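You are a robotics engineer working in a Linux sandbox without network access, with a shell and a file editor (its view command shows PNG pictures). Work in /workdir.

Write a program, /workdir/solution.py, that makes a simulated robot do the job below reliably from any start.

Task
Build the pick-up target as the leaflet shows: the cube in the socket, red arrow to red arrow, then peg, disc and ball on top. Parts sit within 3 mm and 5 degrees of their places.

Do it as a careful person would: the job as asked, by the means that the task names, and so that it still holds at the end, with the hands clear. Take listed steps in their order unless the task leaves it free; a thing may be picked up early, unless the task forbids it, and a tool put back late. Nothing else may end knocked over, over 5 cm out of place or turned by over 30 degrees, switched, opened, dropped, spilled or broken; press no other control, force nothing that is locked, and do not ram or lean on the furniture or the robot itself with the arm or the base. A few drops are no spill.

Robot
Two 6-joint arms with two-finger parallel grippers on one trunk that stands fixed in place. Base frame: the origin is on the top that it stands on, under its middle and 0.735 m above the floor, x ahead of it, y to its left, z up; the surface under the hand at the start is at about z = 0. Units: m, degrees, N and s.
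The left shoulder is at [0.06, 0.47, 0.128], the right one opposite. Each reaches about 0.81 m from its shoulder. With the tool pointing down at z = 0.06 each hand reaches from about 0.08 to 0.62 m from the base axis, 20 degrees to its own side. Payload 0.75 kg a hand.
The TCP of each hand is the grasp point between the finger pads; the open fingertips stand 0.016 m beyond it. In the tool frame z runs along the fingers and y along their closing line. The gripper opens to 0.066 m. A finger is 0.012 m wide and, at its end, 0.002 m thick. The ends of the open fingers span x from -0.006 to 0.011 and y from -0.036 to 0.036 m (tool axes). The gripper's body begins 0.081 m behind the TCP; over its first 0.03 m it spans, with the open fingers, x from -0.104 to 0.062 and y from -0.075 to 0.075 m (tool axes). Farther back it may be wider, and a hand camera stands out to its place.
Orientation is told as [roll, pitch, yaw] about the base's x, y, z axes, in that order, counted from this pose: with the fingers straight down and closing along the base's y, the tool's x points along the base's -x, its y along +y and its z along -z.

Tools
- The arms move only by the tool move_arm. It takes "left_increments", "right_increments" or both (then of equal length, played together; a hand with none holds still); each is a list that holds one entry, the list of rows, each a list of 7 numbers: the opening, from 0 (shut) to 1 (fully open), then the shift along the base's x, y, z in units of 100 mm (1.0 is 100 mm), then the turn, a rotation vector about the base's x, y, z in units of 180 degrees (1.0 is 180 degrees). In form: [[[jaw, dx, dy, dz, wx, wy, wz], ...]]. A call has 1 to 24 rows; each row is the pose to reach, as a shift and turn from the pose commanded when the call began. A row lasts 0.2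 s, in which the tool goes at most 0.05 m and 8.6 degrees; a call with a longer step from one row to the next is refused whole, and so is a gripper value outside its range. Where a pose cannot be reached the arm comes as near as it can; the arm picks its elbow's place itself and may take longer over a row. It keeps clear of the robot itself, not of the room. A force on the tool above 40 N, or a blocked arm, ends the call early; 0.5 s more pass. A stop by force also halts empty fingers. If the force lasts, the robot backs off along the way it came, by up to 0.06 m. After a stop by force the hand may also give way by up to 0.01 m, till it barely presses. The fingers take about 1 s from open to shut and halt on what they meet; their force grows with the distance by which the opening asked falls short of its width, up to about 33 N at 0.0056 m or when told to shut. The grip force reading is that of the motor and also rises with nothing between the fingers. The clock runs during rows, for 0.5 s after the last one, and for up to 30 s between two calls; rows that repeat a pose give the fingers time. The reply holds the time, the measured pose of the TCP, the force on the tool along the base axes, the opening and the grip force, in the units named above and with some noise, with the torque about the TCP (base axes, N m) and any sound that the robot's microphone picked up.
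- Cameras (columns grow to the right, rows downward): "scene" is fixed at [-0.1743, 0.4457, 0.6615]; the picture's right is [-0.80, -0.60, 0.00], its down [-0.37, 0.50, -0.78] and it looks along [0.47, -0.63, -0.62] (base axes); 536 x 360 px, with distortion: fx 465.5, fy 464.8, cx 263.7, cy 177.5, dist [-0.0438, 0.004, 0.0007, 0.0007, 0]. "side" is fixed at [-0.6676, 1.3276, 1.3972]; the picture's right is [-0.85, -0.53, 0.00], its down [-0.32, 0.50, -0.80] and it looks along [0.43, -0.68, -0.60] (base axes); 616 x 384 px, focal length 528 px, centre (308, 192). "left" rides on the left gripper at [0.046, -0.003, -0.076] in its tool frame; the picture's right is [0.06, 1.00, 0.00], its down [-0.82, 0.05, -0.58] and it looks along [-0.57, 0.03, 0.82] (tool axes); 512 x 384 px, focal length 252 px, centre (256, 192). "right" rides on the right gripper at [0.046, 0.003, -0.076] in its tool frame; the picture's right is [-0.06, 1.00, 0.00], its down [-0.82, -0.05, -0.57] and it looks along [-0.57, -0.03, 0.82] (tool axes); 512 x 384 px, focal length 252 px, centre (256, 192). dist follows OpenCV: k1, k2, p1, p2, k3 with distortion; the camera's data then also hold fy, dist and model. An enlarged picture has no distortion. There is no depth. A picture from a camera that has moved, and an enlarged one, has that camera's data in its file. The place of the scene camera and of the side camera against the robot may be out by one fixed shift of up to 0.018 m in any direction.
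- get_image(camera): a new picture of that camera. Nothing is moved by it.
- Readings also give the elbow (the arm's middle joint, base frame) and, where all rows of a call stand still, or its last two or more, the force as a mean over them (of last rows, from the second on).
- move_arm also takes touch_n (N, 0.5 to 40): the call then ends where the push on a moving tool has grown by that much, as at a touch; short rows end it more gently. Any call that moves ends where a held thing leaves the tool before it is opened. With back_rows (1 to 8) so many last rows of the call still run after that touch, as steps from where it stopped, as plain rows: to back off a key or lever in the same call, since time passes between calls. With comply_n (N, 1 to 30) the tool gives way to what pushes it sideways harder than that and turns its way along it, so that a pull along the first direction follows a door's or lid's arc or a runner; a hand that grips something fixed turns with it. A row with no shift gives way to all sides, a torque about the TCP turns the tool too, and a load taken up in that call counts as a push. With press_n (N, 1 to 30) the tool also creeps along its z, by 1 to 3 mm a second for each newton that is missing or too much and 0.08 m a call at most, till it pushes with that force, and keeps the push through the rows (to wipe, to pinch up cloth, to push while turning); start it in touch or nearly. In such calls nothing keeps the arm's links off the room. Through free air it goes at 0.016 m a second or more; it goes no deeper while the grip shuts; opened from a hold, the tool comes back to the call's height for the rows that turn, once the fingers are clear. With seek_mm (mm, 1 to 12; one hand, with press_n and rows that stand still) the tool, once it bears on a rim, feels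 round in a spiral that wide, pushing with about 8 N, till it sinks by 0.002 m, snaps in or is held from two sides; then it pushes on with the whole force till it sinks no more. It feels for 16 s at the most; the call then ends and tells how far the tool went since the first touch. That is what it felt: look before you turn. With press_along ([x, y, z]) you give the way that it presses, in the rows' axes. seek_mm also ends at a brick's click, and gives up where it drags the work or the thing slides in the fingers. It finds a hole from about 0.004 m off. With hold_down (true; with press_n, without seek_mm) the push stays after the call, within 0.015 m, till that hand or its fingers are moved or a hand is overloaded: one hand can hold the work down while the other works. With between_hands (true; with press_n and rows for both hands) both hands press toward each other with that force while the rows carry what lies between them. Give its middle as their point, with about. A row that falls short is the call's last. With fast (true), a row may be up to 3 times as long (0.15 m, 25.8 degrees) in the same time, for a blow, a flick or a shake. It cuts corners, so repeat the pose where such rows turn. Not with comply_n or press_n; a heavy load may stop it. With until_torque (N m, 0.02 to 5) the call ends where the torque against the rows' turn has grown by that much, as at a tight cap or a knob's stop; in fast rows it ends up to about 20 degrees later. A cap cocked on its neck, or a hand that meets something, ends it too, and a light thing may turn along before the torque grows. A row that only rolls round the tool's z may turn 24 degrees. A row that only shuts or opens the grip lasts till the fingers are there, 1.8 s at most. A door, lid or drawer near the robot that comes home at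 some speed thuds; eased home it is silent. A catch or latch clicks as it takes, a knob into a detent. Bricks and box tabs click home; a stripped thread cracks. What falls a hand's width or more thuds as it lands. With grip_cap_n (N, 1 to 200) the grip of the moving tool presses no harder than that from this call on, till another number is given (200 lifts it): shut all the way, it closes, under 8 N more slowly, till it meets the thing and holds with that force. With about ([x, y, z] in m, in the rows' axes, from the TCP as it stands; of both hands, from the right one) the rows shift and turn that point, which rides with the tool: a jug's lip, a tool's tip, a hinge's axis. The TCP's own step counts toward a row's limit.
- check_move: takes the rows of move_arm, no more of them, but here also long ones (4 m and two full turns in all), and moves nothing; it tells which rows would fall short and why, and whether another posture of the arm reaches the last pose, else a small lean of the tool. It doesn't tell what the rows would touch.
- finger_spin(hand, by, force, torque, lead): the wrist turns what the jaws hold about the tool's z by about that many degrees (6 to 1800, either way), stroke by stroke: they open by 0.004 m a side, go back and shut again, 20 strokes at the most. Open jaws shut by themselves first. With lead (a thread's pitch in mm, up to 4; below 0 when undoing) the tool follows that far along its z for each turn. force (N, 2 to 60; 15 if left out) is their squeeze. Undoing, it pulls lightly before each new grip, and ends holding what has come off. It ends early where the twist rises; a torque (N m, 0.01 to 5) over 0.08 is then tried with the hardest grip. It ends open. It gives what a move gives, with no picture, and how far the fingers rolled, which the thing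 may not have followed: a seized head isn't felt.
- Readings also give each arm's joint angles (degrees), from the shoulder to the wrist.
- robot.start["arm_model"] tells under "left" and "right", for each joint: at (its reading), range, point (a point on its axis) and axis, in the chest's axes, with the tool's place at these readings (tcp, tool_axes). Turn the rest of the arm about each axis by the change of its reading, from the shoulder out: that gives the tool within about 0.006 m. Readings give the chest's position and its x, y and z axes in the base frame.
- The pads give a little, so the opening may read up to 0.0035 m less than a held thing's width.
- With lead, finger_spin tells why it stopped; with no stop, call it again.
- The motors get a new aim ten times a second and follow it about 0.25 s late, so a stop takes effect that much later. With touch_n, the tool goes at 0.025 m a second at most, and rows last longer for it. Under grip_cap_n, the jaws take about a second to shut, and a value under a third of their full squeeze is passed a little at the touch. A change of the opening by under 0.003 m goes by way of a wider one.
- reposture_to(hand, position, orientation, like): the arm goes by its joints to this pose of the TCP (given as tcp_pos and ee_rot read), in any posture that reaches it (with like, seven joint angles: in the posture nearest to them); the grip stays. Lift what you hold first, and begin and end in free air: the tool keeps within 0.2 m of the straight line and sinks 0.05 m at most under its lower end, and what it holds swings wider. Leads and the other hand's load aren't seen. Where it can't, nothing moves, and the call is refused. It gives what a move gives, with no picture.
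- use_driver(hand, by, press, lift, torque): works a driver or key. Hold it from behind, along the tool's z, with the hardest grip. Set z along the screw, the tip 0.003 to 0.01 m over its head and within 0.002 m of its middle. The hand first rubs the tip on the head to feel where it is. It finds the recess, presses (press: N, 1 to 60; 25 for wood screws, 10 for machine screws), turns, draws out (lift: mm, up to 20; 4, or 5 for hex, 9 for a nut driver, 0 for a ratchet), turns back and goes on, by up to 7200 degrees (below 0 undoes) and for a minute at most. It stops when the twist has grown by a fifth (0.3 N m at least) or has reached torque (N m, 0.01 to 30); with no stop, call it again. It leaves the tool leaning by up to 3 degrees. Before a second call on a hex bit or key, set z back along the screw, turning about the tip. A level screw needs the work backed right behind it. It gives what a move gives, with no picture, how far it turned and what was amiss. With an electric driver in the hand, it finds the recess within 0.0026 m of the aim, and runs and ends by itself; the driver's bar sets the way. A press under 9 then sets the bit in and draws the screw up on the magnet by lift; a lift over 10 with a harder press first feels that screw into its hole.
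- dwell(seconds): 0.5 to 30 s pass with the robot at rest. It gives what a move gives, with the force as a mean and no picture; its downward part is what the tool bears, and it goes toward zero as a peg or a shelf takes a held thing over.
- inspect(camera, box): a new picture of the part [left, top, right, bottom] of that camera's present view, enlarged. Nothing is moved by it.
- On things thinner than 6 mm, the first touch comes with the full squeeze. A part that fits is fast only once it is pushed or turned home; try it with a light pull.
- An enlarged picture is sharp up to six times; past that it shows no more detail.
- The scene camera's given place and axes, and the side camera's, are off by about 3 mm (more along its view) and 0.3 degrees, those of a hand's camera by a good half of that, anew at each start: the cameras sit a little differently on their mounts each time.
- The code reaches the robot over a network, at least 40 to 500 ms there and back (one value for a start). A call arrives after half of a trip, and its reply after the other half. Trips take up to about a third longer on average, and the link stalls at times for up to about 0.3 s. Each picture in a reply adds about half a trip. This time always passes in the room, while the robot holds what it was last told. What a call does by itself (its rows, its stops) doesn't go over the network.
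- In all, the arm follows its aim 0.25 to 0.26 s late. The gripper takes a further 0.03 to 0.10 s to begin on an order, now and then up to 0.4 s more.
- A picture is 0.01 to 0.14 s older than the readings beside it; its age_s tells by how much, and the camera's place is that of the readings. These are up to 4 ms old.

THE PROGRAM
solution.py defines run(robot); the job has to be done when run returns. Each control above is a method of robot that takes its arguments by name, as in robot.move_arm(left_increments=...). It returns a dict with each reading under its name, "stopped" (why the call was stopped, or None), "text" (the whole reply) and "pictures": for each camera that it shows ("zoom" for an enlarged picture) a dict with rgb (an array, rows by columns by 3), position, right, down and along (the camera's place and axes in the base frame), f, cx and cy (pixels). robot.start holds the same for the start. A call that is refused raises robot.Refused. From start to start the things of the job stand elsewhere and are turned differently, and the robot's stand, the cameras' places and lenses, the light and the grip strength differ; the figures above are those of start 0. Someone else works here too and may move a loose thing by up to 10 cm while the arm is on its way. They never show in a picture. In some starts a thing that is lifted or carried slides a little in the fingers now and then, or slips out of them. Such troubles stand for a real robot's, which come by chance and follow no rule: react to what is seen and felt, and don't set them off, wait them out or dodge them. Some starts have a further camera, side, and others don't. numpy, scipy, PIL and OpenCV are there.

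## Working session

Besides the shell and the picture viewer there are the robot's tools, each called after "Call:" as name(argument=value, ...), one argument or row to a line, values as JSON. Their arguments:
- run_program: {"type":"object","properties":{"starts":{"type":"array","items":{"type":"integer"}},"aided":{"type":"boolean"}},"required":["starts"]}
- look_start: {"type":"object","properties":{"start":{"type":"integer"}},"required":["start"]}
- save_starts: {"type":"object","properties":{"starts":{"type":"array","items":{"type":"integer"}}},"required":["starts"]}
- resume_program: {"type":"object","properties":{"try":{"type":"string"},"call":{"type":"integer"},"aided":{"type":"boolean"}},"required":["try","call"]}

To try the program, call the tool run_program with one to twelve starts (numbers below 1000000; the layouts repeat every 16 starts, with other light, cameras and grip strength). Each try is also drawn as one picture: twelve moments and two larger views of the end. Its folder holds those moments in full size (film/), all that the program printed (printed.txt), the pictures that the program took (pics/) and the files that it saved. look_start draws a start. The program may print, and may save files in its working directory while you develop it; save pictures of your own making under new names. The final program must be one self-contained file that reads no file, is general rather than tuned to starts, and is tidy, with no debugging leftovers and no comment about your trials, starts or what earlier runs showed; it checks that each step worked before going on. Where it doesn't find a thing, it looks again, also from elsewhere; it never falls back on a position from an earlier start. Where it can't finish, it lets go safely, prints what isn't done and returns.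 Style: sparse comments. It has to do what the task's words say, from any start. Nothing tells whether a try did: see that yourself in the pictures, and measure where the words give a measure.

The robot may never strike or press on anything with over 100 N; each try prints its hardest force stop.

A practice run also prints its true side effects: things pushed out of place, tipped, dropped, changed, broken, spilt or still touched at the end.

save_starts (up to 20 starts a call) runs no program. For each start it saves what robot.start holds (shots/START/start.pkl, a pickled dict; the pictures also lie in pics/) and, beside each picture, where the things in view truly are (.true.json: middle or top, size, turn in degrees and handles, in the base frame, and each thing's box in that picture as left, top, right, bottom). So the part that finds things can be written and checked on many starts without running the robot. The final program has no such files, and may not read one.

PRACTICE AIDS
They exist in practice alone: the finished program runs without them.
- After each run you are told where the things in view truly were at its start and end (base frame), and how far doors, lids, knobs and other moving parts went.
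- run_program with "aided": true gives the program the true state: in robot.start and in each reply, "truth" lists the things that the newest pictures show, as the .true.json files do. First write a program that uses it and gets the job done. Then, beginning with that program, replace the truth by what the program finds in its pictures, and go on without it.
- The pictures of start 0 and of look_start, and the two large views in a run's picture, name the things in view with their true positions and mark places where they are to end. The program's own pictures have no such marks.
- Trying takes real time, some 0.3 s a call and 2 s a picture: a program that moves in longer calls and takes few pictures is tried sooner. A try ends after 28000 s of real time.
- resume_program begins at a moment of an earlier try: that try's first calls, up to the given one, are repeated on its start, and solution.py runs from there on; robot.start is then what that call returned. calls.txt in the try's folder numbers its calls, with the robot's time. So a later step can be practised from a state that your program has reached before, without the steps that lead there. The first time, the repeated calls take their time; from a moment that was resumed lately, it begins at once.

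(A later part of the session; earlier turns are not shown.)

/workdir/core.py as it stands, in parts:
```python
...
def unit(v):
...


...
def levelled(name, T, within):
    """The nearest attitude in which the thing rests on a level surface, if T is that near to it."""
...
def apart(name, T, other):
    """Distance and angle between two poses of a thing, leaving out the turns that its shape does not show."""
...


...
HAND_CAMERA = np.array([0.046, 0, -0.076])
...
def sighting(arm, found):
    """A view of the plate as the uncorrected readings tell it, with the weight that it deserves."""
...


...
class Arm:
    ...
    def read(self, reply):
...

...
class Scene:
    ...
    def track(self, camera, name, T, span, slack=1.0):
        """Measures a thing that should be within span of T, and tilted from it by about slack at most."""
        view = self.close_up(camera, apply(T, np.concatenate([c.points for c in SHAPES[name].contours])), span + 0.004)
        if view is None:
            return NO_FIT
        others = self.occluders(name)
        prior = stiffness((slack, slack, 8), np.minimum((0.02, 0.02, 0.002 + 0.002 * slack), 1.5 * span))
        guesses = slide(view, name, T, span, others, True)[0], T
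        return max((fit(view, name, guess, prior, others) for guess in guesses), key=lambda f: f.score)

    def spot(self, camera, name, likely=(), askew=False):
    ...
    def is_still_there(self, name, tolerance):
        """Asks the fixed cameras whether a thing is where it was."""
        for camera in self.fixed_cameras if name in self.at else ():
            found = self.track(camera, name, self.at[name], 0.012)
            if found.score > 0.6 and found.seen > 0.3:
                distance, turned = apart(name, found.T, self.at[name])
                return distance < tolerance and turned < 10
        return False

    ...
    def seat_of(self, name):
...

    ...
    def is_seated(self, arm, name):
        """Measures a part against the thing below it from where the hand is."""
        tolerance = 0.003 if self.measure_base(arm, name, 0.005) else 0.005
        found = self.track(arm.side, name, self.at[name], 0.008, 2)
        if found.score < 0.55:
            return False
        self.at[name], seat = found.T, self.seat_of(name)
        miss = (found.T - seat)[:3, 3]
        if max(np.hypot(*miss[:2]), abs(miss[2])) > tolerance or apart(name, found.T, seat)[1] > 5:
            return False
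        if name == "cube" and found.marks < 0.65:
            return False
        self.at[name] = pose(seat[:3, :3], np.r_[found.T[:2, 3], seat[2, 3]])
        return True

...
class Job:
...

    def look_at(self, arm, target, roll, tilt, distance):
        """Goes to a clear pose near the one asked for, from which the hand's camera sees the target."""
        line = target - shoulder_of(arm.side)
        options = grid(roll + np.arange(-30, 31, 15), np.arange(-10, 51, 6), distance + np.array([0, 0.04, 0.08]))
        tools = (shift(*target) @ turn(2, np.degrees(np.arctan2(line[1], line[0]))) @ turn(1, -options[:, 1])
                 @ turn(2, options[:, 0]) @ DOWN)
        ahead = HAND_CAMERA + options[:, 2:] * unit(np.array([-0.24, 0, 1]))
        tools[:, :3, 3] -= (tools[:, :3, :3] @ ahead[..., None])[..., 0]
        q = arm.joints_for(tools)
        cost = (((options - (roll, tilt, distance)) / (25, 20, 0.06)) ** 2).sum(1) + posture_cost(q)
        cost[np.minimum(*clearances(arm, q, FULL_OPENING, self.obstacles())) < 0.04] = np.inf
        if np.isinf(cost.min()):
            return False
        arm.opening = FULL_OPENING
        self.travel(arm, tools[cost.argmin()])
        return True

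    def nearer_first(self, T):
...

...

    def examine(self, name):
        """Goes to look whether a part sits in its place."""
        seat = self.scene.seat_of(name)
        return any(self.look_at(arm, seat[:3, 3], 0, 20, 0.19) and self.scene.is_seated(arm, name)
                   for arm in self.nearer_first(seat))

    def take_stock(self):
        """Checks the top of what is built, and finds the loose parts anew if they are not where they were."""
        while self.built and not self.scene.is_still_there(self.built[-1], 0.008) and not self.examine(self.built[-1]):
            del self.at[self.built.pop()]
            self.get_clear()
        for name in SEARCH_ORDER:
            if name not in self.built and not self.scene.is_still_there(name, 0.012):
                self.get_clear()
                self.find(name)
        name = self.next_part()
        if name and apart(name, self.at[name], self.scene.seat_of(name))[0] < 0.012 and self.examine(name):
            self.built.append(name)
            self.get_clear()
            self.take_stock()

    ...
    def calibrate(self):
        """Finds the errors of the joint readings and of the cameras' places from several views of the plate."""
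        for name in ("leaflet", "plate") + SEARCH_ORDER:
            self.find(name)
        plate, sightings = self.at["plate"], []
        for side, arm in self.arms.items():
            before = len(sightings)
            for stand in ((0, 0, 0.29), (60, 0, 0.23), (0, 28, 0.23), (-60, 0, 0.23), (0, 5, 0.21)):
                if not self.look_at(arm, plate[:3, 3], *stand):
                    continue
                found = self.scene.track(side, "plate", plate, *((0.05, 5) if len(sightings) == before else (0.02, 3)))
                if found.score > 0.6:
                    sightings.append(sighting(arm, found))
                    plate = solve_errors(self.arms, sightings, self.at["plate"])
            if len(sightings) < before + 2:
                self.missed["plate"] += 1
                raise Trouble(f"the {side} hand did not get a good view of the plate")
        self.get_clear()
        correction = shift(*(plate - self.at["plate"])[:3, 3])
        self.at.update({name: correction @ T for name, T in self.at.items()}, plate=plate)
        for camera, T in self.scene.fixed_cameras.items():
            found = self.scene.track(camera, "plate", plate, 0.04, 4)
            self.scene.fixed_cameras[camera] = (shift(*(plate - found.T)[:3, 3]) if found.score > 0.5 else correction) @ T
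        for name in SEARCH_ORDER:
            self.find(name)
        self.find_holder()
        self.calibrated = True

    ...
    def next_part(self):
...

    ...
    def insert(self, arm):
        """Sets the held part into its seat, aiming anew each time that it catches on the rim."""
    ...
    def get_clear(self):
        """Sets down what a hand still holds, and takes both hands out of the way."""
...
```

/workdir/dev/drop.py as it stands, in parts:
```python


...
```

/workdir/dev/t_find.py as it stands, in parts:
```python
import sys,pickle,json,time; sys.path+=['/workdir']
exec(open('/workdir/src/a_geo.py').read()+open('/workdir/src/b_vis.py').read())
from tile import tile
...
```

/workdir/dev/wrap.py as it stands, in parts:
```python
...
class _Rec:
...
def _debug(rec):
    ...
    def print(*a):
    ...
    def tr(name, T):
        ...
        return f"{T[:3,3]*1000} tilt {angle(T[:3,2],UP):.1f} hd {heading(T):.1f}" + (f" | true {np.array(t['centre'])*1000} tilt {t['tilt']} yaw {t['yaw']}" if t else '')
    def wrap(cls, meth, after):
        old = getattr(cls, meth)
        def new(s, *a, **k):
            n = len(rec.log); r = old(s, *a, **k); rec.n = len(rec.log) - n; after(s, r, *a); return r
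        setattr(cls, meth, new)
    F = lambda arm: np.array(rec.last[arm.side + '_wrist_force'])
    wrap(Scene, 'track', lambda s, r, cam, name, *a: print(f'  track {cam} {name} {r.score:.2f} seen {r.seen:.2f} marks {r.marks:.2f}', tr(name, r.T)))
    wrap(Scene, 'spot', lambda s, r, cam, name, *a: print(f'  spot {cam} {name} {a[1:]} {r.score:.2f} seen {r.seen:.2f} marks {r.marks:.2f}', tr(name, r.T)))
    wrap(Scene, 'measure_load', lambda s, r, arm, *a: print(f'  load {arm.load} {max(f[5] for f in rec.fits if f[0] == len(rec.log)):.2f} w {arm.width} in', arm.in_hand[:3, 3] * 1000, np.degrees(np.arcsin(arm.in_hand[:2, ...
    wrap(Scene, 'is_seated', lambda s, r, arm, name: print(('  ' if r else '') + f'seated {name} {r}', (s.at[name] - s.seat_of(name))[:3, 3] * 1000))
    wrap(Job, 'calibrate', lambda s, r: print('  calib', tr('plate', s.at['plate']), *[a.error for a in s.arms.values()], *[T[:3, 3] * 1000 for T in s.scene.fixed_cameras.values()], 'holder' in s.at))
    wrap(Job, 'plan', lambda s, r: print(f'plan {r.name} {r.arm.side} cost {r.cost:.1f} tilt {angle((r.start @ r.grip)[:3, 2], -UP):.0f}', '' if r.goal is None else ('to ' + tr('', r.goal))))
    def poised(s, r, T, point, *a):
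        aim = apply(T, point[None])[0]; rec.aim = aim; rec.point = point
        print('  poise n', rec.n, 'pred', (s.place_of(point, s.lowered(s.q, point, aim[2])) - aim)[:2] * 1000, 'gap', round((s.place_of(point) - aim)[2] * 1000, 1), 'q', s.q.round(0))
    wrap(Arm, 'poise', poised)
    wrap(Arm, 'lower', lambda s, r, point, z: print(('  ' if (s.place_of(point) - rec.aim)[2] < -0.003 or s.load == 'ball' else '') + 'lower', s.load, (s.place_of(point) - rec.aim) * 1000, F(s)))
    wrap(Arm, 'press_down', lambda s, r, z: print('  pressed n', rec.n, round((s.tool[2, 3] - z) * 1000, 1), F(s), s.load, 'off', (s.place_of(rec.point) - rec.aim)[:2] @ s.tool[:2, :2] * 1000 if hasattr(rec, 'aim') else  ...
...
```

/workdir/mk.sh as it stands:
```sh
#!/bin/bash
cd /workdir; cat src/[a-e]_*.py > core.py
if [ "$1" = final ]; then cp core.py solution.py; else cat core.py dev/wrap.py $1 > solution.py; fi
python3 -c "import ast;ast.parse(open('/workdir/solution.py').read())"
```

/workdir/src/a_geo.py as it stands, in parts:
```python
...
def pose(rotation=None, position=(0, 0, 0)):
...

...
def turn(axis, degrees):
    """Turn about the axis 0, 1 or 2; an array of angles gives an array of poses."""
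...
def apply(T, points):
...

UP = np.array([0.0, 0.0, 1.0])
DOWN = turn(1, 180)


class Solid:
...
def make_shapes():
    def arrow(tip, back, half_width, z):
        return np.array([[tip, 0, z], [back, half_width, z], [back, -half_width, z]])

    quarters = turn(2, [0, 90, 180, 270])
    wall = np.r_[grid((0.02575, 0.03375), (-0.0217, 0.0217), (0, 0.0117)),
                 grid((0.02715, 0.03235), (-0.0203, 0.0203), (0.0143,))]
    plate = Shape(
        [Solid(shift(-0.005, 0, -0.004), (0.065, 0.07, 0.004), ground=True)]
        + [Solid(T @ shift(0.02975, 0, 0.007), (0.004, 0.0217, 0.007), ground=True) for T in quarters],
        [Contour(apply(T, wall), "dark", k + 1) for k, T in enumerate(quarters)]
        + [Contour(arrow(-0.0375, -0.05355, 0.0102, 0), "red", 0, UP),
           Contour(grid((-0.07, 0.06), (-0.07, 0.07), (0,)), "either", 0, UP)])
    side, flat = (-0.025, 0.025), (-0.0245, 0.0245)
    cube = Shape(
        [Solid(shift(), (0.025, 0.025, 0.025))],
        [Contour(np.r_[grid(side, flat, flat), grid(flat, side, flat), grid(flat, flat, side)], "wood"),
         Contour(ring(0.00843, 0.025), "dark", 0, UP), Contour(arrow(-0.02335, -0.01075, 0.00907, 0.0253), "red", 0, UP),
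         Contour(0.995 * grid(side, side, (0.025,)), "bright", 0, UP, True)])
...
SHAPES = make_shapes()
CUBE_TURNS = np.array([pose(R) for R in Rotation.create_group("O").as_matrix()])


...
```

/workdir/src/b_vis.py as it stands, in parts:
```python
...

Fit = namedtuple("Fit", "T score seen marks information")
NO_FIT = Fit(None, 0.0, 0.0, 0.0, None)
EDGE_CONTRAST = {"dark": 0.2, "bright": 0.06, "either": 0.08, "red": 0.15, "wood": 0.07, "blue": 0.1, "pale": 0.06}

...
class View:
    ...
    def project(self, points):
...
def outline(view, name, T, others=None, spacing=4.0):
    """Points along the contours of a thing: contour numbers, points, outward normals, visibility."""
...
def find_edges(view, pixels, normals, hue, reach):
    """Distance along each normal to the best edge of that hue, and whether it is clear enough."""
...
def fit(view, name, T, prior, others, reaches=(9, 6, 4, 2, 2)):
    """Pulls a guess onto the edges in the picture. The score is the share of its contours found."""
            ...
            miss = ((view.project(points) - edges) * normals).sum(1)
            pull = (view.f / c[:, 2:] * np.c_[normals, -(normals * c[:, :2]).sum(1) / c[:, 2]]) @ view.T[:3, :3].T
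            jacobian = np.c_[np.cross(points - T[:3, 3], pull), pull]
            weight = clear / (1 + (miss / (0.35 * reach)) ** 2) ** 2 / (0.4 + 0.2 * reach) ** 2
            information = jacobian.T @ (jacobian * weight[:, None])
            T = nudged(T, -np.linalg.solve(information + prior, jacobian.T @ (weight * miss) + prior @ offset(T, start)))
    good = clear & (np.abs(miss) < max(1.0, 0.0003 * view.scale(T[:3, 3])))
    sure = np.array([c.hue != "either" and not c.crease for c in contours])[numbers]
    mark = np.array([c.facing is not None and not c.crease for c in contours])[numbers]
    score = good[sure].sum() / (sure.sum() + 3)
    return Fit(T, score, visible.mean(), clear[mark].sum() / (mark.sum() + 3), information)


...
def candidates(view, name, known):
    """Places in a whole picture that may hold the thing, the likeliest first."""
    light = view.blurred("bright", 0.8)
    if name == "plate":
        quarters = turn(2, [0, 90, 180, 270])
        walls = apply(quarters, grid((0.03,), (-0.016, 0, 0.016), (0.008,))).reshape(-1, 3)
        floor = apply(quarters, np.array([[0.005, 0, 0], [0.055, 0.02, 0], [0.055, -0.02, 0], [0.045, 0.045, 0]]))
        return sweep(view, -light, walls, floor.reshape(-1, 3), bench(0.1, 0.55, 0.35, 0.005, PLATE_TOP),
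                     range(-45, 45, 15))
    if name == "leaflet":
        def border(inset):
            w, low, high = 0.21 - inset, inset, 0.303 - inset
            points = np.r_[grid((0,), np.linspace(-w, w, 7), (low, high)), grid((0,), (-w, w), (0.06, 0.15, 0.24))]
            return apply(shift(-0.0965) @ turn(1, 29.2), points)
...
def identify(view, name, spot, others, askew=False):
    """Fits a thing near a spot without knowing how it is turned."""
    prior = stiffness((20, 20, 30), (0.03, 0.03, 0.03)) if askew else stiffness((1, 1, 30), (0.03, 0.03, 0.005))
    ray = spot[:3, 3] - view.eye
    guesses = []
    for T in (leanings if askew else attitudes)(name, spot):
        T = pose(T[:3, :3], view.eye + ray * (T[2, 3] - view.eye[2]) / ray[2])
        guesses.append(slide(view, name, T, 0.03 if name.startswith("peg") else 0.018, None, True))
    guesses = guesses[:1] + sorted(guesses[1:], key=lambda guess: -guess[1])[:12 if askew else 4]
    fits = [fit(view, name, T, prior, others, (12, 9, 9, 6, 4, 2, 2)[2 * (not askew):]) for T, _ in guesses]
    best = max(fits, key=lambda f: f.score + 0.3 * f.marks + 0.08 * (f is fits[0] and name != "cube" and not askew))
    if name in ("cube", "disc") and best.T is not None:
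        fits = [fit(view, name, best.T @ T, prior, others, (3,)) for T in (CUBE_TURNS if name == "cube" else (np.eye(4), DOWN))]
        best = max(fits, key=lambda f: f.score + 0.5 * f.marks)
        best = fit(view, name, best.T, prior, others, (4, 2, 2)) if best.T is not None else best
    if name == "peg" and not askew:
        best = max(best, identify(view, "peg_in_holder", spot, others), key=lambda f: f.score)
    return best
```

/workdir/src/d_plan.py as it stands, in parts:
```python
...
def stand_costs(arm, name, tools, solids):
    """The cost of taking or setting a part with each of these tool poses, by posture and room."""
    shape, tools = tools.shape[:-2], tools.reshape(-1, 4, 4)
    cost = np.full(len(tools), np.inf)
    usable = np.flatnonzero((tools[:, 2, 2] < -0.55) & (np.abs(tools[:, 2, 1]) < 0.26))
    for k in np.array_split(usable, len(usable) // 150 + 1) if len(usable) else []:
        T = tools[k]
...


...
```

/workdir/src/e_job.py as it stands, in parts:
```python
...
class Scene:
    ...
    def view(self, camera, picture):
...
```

View /workdir/v/t.png

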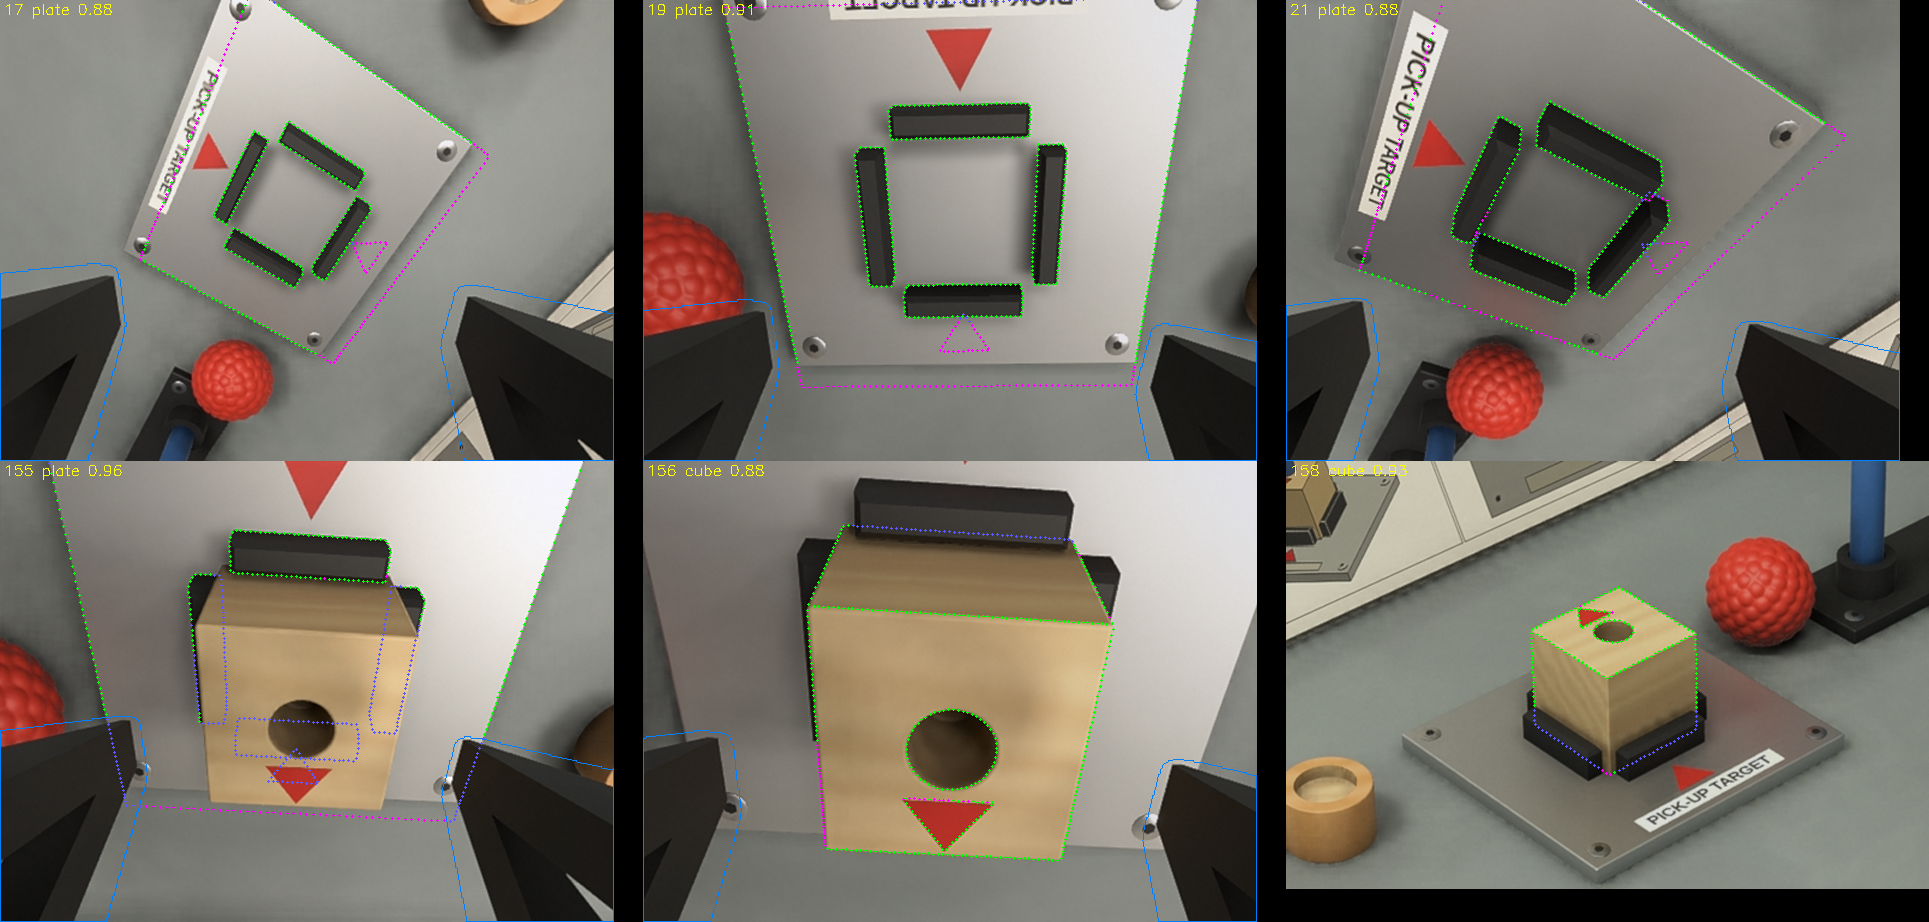

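```bash
cd /workdir && head -8 runs/017_start41/detail.txt | cut -c1-150; awk -F'[][]' '$2>=66 && $2<=100' runs/017_start39/detail.txt | grep "cube" | cut -c1-190; python3 dev/ov.py 017_start41 4 ; cp v/t.png v/t2.png; python3 dev/ov.py 017_start42 92 121;  python3 -c "
import cv2,numpy as np
a=cv2.imread('/workdir/v/t.png');b=cv2.imread('/workdir/v/t2.png')
b=np.pad(b,((0,a.shape[0]-b.shape[0]),(0,0),(0,0)))
cv2.imwrite('/workdir/v/t.png',np.hstack([b,a]))"
```

```text
[1]   spot scene leaflet (False,) 0.70 seen 1.00 marks 0.00 [551.23  14.44   8.75] tilt 0.6 hd 0.4 | true [550.   7. 133.] tilt 0 yaw -89.0
[2]   spot side leaflet (False,) 0.75 seen 1.00 marks 0.00 [549.72  22.49  -0.83] tilt 0.8 hd 1.4 | true [550.   7. 133.] tilt 0 yaw -89.0
[4]   spot scene plate (False,) 0.86 seen 0.93 marks 0.53 [304.15   2.51   7.97] tilt 0.4 hd 179.9
[6]   spot scene ball (False,) 0.92 seen 1.00 marks 0.00 [ 322.4  -100.96   26.  ] tilt 0.0 hd -1.9 | true [ 314. -103.   25.] tilt 0 yaw -17.0
[8]   spot scene peg (False,) 0.96 seen 1.00 marks 0.00 [ 312.87 -159.89   49.59] tilt 0.3 hd -6.4 | true [ 305. -162.   48.] tilt 0 yaw 90.0
[11]   spot scene cube (False,) 0.97 seen 1.00 marks 0.94 [188.09 122.44  25.79] tilt 1.2 hd -57.5 | true [181. 118.  25.] tilt 0 yaw -147.0
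[13]   spot scene disc (False,) 0.94 seen 1.00 marks 0.92 [326.   138.57  21.05] tilt 0.8 hd 0.1 | true [326. 129.  13.] tilt 0 yaw 110.0
[17]   track left plate 0.88 seen 0.98 marks 0.54 [309.38  -3.46   4.03] tilt 4.0 hd -179.1
[66]   track left cube 0.97 seen 0.87 marks 0.96 [ 62.34 246.28  25.85] tilt 0.6 hd 153.0 | true [ 61. 245.  25.] tilt 0 yaw 63.0
[70] The cube slipped out of the fingers; looking again
[77]   spot scene cube (False,) 0.97 seen 1.00 marks 0.95 [ 56.56 248.3   23.14] tilt 0.5 hd 145.6 | true [ 54. 247.  25.] tilt 0 yaw 55.0
[78] plan cube left cost 0.5 tilt 8 
[80]   track left cube 0.93 seen 1.00 marks 0.97 [ 54.98 248.03  25.26] tilt 0.5 hd 145.8 | true [ 54. 247.  25.] tilt 0 yaw 55.0
[82]   track left cube 0.93 seen 1.00 marks 0.96 [ 54.88 248.52  25.42] tilt 0.5 hd 145.7 | true [ 54. 247.  25.] tilt 0 yaw 55.0
[84]   track left cube 0.96 seen 0.87 marks 0.96 [ 54.74 248.36  25.8 ] tilt 0.6 hd 145.7 | true [ 54. 247.  25.] tilt 0 yaw 55.0
[87]   load cube 0.93 w 0.0494 in [0.6  0.54 8.92] [-7.24  0.5 ] [ 54.59 249.73  69.9 ] tilt 0.4 hd 145.1 | true [ 54. 248.  69.] tilt 1 yaw 55.0
[88] The cube slipped out of the fingers; looking again
[95]   spot scene cube (False,) 0.96 seen 1.00 marks 0.95 [ 72.7  244.95  23.21] tilt 0.5 hd 161.7 | true [ 70. 244.  25.] tilt 0 yaw 72.0
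[96] plan cube left cost 0.5 tilt 0 
[98]   track left cube 0.90 seen 1.00 marks 0.97 [ 71.22 244.67  25.17] tilt 0.4 hd 161.9 | true [ 70. 244.  25.] tilt 0 yaw 72.0
[100]   track left cube 0.92 seen 1.00 marks 0.96 [ 71.17 245.04  25.41] tilt 0.4 hd 161.8 | true [ 70. 244.  25.] tilt 0 yaw 72.0
```

View /workdir/v/t.png

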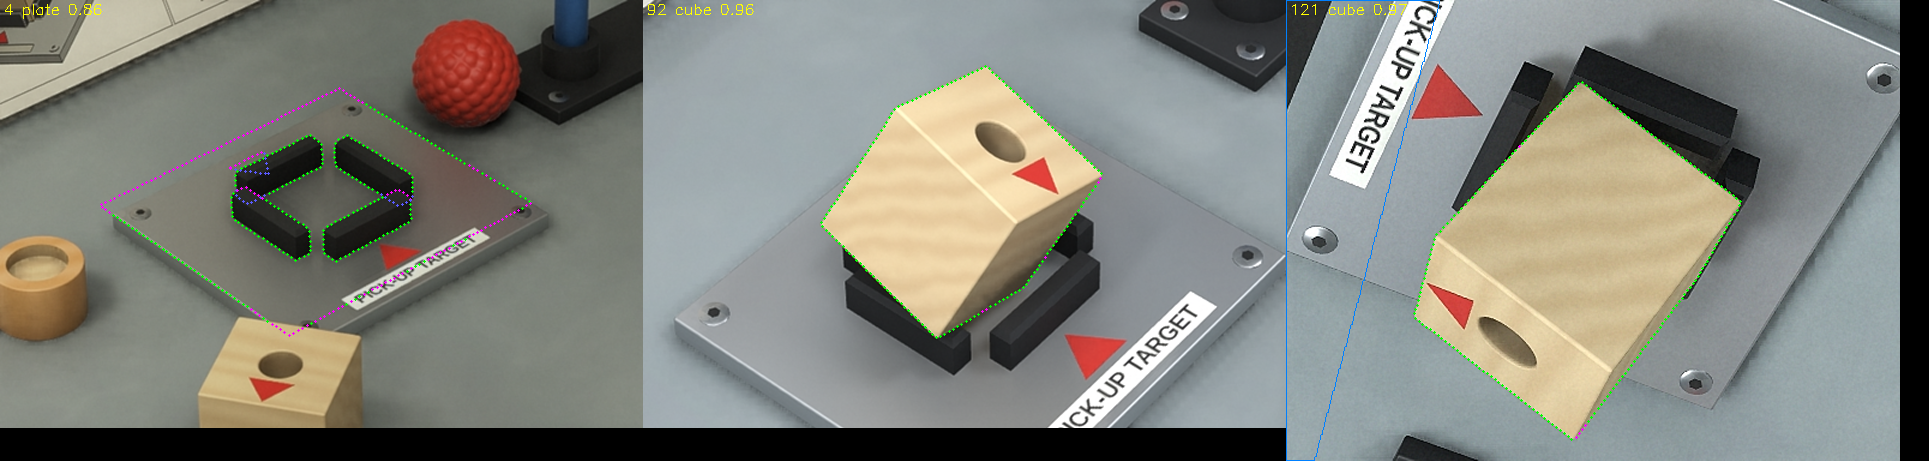

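```bash
cd /workdir && python3 - <<'E'
p='src/a_geo.py'; s=open(p).read()
s=s.replace('''UP = np.array([0.0, 0.0, 1.0])
DOWN = turn(1, 180)
''','''UP = np.array([0.0, 0.0, 1.0])
DOWN = turn(1, 180)
QUARTERS = turn(2, [0, 90, 180, 270])
''')
s=s.replace('''    quarters = turn(2, [0, 90, 180, 270])
    wall =''','''    wall =''').replace("for T in quarters]","for T in QUARTERS]").replace("enumerate(quarters)","enumerate(QUARTERS)")
s=s.replace('''CUBE_TURNS = np.array([pose(R) for R in Rotation.create_group("O").as_matrix()])
''','''CUBE_TURNS = np.array(sorted((pose(R) for R in Rotation.create_group("O").as_matrix()), key=lambda T: -np.trace(T)))
# The turns after which only its marks tell that a thing is turned; the first of them is none.
TWINS = {"plate": QUARTERS, "cube": CUBE_TURNS, "disc": np.array([np.eye(4), DOWN])}
''')
open(p,'w').write(s)

p='src/b_vis.py'; s=open(p).read()
s=s.replace('''Fit = namedtuple("Fit", "T score seen marks information")
NO_FIT = Fit(None, 0.0, 0.0, 0.0, None)
''','''Fit = namedtuple("Fit", "T score seen information marks", defaults=(None, None))
NO_FIT = Fit(None, 0.0, 0.0)
''')
s=s.replace('''    mark = np.array([c.facing is not None and not c.crease for c in contours])[numbers]
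    score = good[sure].sum() / (sure.sum() + 3)
    return Fit(T, score, visible.mean(), clear[mark].sum() / (mark.sum() + 3), information)
''','''    return Fit(T, good[sure].sum() / (sure.sum() + 3), visible.mean(), information)


def with_marks(view, name, found, others):
    """Adds to a fit, for each of its twins, how the picture speaks for (1) or against (-1) the marks."""
    if found.T is None or name not in TWINS:
        return found
    marks = []
    for twin in TWINS[name]:
        numbers, points, normals, visible = outline(view, name, found.T @ twin, others)
        votes = []
        for number, contour in enumerate(SHAPES[name].contours):
            k = visible & (numbers == number)
            if k.any() and contour.facing is not None and contour.hue != "either" and not contour.crease:
                votes += list(2 * find_edges(view, view.project(points[k]), normals[k], contour.hue, 2.5)[1] - 1)
        marks.append(sum(votes) / (len(votes) + 6))
    return found._replace(marks=np.array(marks))


def as_marked(name, found):
    """The pose of a fit, or its twin if the marks clearly speak for that."""
    if name in TWINS and found.marks.max() > found.marks[0] + 0.25:
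        return found.T @ TWINS[name][found.marks.argmax()]
    return found.T
''')
s=s.replace('''        quarters = turn(2, [0, 90, 180, 270])
''','').replace("apply(quarters,","apply(QUARTERS,")
s=s.replace('''    if name == "plate":
        return [T @ turn(2, yaw) for yaw in (0, 90, 180, 270)]
    if name in ("leaflet", "ball", "peg_in_holder"):''','''    if name in ("plate", "leaflet", "ball", "peg_in_holder"):''')
old=s[s.index("    best = max(fits, key=lambda f: f.score + 0.3"):s.index('    if name == "peg" and not askew:')]
new='''    best = max(fits, key=lambda f: f.score + 0.08 * (f is fits[0] and name != "cube" and not askew))
    if name in TWINS and best.T is not None:
        best = fit(view, name, as_marked(name, with_marks(view, name, best, others)), prior, others, (4, 2, 2))
'''
s=s.replace(old,new)
open(p,'w').write(s)

p='src/d_plan.py'; s=open(p).read()
s=s.replace("np.abs(tools[:, 2, 1]) < 0.26","np.abs(tools[:, 2, 1]) < 0.62")
open(p,'w').write(s)
E
grep -n "marks" src/e_job.py dev/wrap.py | cut -c1-200
```

```text
src/e_job.py:137:        if name == "cube" and found.marks < 0.65:
src/e_job.py:361:        marked = name != "cube" or expected[2, 2] < 0.8 or found.marks > 0.65 or found.seen < 0.85
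dev/wrap.py:48:    wrap(Scene, 'track', lambda s, r, cam, name, *a: print(f'  track {cam} {name} {r.score:.2f} seen {r.seen:.2f} marks {r.marks:.2f}', tr(name, r.T)))
dev/wrap.py:49:    wrap(Scene, 'spot', lambda s, r, cam, name, *a: print(f'  spot {cam} {name} {a[1:]} {r.score:.2f} seen {r.seen:.2f} marks {r.marks:.2f}', tr(name, r.T)))
```

```bash
cd /workdir && python3 - <<'E'
p='src/e_job.py'; s=open(p).read()
def rep(a,b):
    global s
    assert s.count(a)==1,(s.count(a),a)
    s=s.replace(a,b)
rep('''        return max((fit(view, name, guess, prior, others) for guess in guesses), key=lambda f: f.score)
''','''        best = max((fit(view, name, guess, prior, others) for guess in guesses), key=lambda f: f.score)
        return with_marks(view, name, best, others)
''')
rep("distance, turned = apart(name, found.T, self.at[name])","distance, turned = apart(name, as_marked(name, found), self.at[name])")
rep('''        self.at[name], seat = found.T, self.seat_of(name)
        miss = (found.T - seat)[:3, 3]
        if max(np.hypot(*miss[:2]), abs(miss[2])) > tolerance or apart(name, found.T, seat)[1] > 5:
            return False
        if name == "cube" and found.marks < 0.65:
            return False
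''','''        self.at[name], seat = as_marked(name, found), self.seat_of(name)
        miss = (found.T - seat)[:3, 3]
        if max(np.hypot(*miss[:2]), abs(miss[2])) > tolerance or apart(name, self.at[name], seat)[1] > 5:
            return False
''')
rep('''    def look_at(self, arm, target, roll, tilt, distance):
        """Goes to a clear pose near the one asked for, from which the hand's camera sees the target."""''',
'''    def look_at(self, arm, target, roll, tilt, distance, glance=13):
        """Goes to a clear pose near the one asked for, where the target lies glance off the hand's axis."""''')
rep("ahead = HAND_CAMERA + options[:, 2:] * unit(np.array([-0.24, 0, 1]))","ahead = HAND_CAMERA + options[:, 2:] * turn(1, -glance)[:3, 2]")
rep('''    def examine(self, name):''','''    def find_marked_face(self):
        """Looks round a cube that has tumbled; if its marks show from no side, they are underneath."""
        T = self.at["cube"]
        votes = -0.1 * (T @ CUBE_TURNS)[:, 2, 2]
        stands = [(arm.side, roll) for roll in (0, 120, -120) for arm in self.nearer_first(T)]
        for camera, roll in [(camera, None) for camera in self.scene.fixed_cameras] + stands:
            if votes.max() < 0.5 and (roll is None or self.look_at(self.arms[camera], T[:3, 3], roll, 0, 0.2, 35)):
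                found = self.scene.track(camera, "cube", T, 0.012, 2)
                votes += found.marks if found.score > 0.5 else 0
        self.at["cube"] = T @ CUBE_TURNS[votes.argmax()]

    def examine(self, name):''')
rep('''        name = self.next_part()
        if name and apart(''','''        name = self.next_part()
        if name == "cube" and self.at[name][2, 2] < 0.7:
            self.find_marked_face()
        if name and apart(''')
rep('''        plate, sightings = self.at["plate"], []
''','''        plate, sightings, votes = self.at["plate"], [], np.zeros(len(QUARTERS))
''')
rep('''                    sightings.append(sighting(arm, found))
''','''                    votes += found.marks
                    sightings.append(sighting(arm, found))
''')
rep('''        self.get_clear()
        correction =''','''        self.get_clear()
        plate = plate @ QUARTERS[votes.argmax()]
        correction =''')
rep('''        marked = name != "cube" or expected[2, 2] < 0.8 or found.marks > 0.65 or found.seen < 0.85
        if found.score > 0.55 and marked:
            self.at[name] = levelled(name, found.T, 4)
''','''        if found.score > 0.55:
            self.at[name] = levelled(name, as_marked(name, found), 4)
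''')
open(p,'w').write(s)
p='dev/wrap.py'; s=open(p).read()
s=s.replace("marks {r.marks:.2f}","marks {mk(r)}").replace("    def wrap(cls","    mk = lambda r: '-' if r.marks is None else (f'{r.marks[0]:.2f}/{r.marks[1:].max():.2f}')\n    def wrap(cls")
s=s.replace("    wrap(Job, 'plan',","    wrap(Job, 'find_marked_face', lambda s, r: print('marked face', tr('cube', s.at['cube'])))\n    wrap(Job, 'plan',")
open(p,'w').write(s)
E
./mk.sh dev/drop.py; python3 -c "
import sys; sys.path.insert(0,'/workdir')
from core import *
print(CUBE_TURNS[0], turn(1,-13)[:3,2])"
```

```text
[[1. 0. 0. 0.]
 [0. 1. 0. 0.]
 [0. 0. 1. 0.]
 [0. 0. 0. 1.]] [-0.22495105  0.          0.97437006]
```

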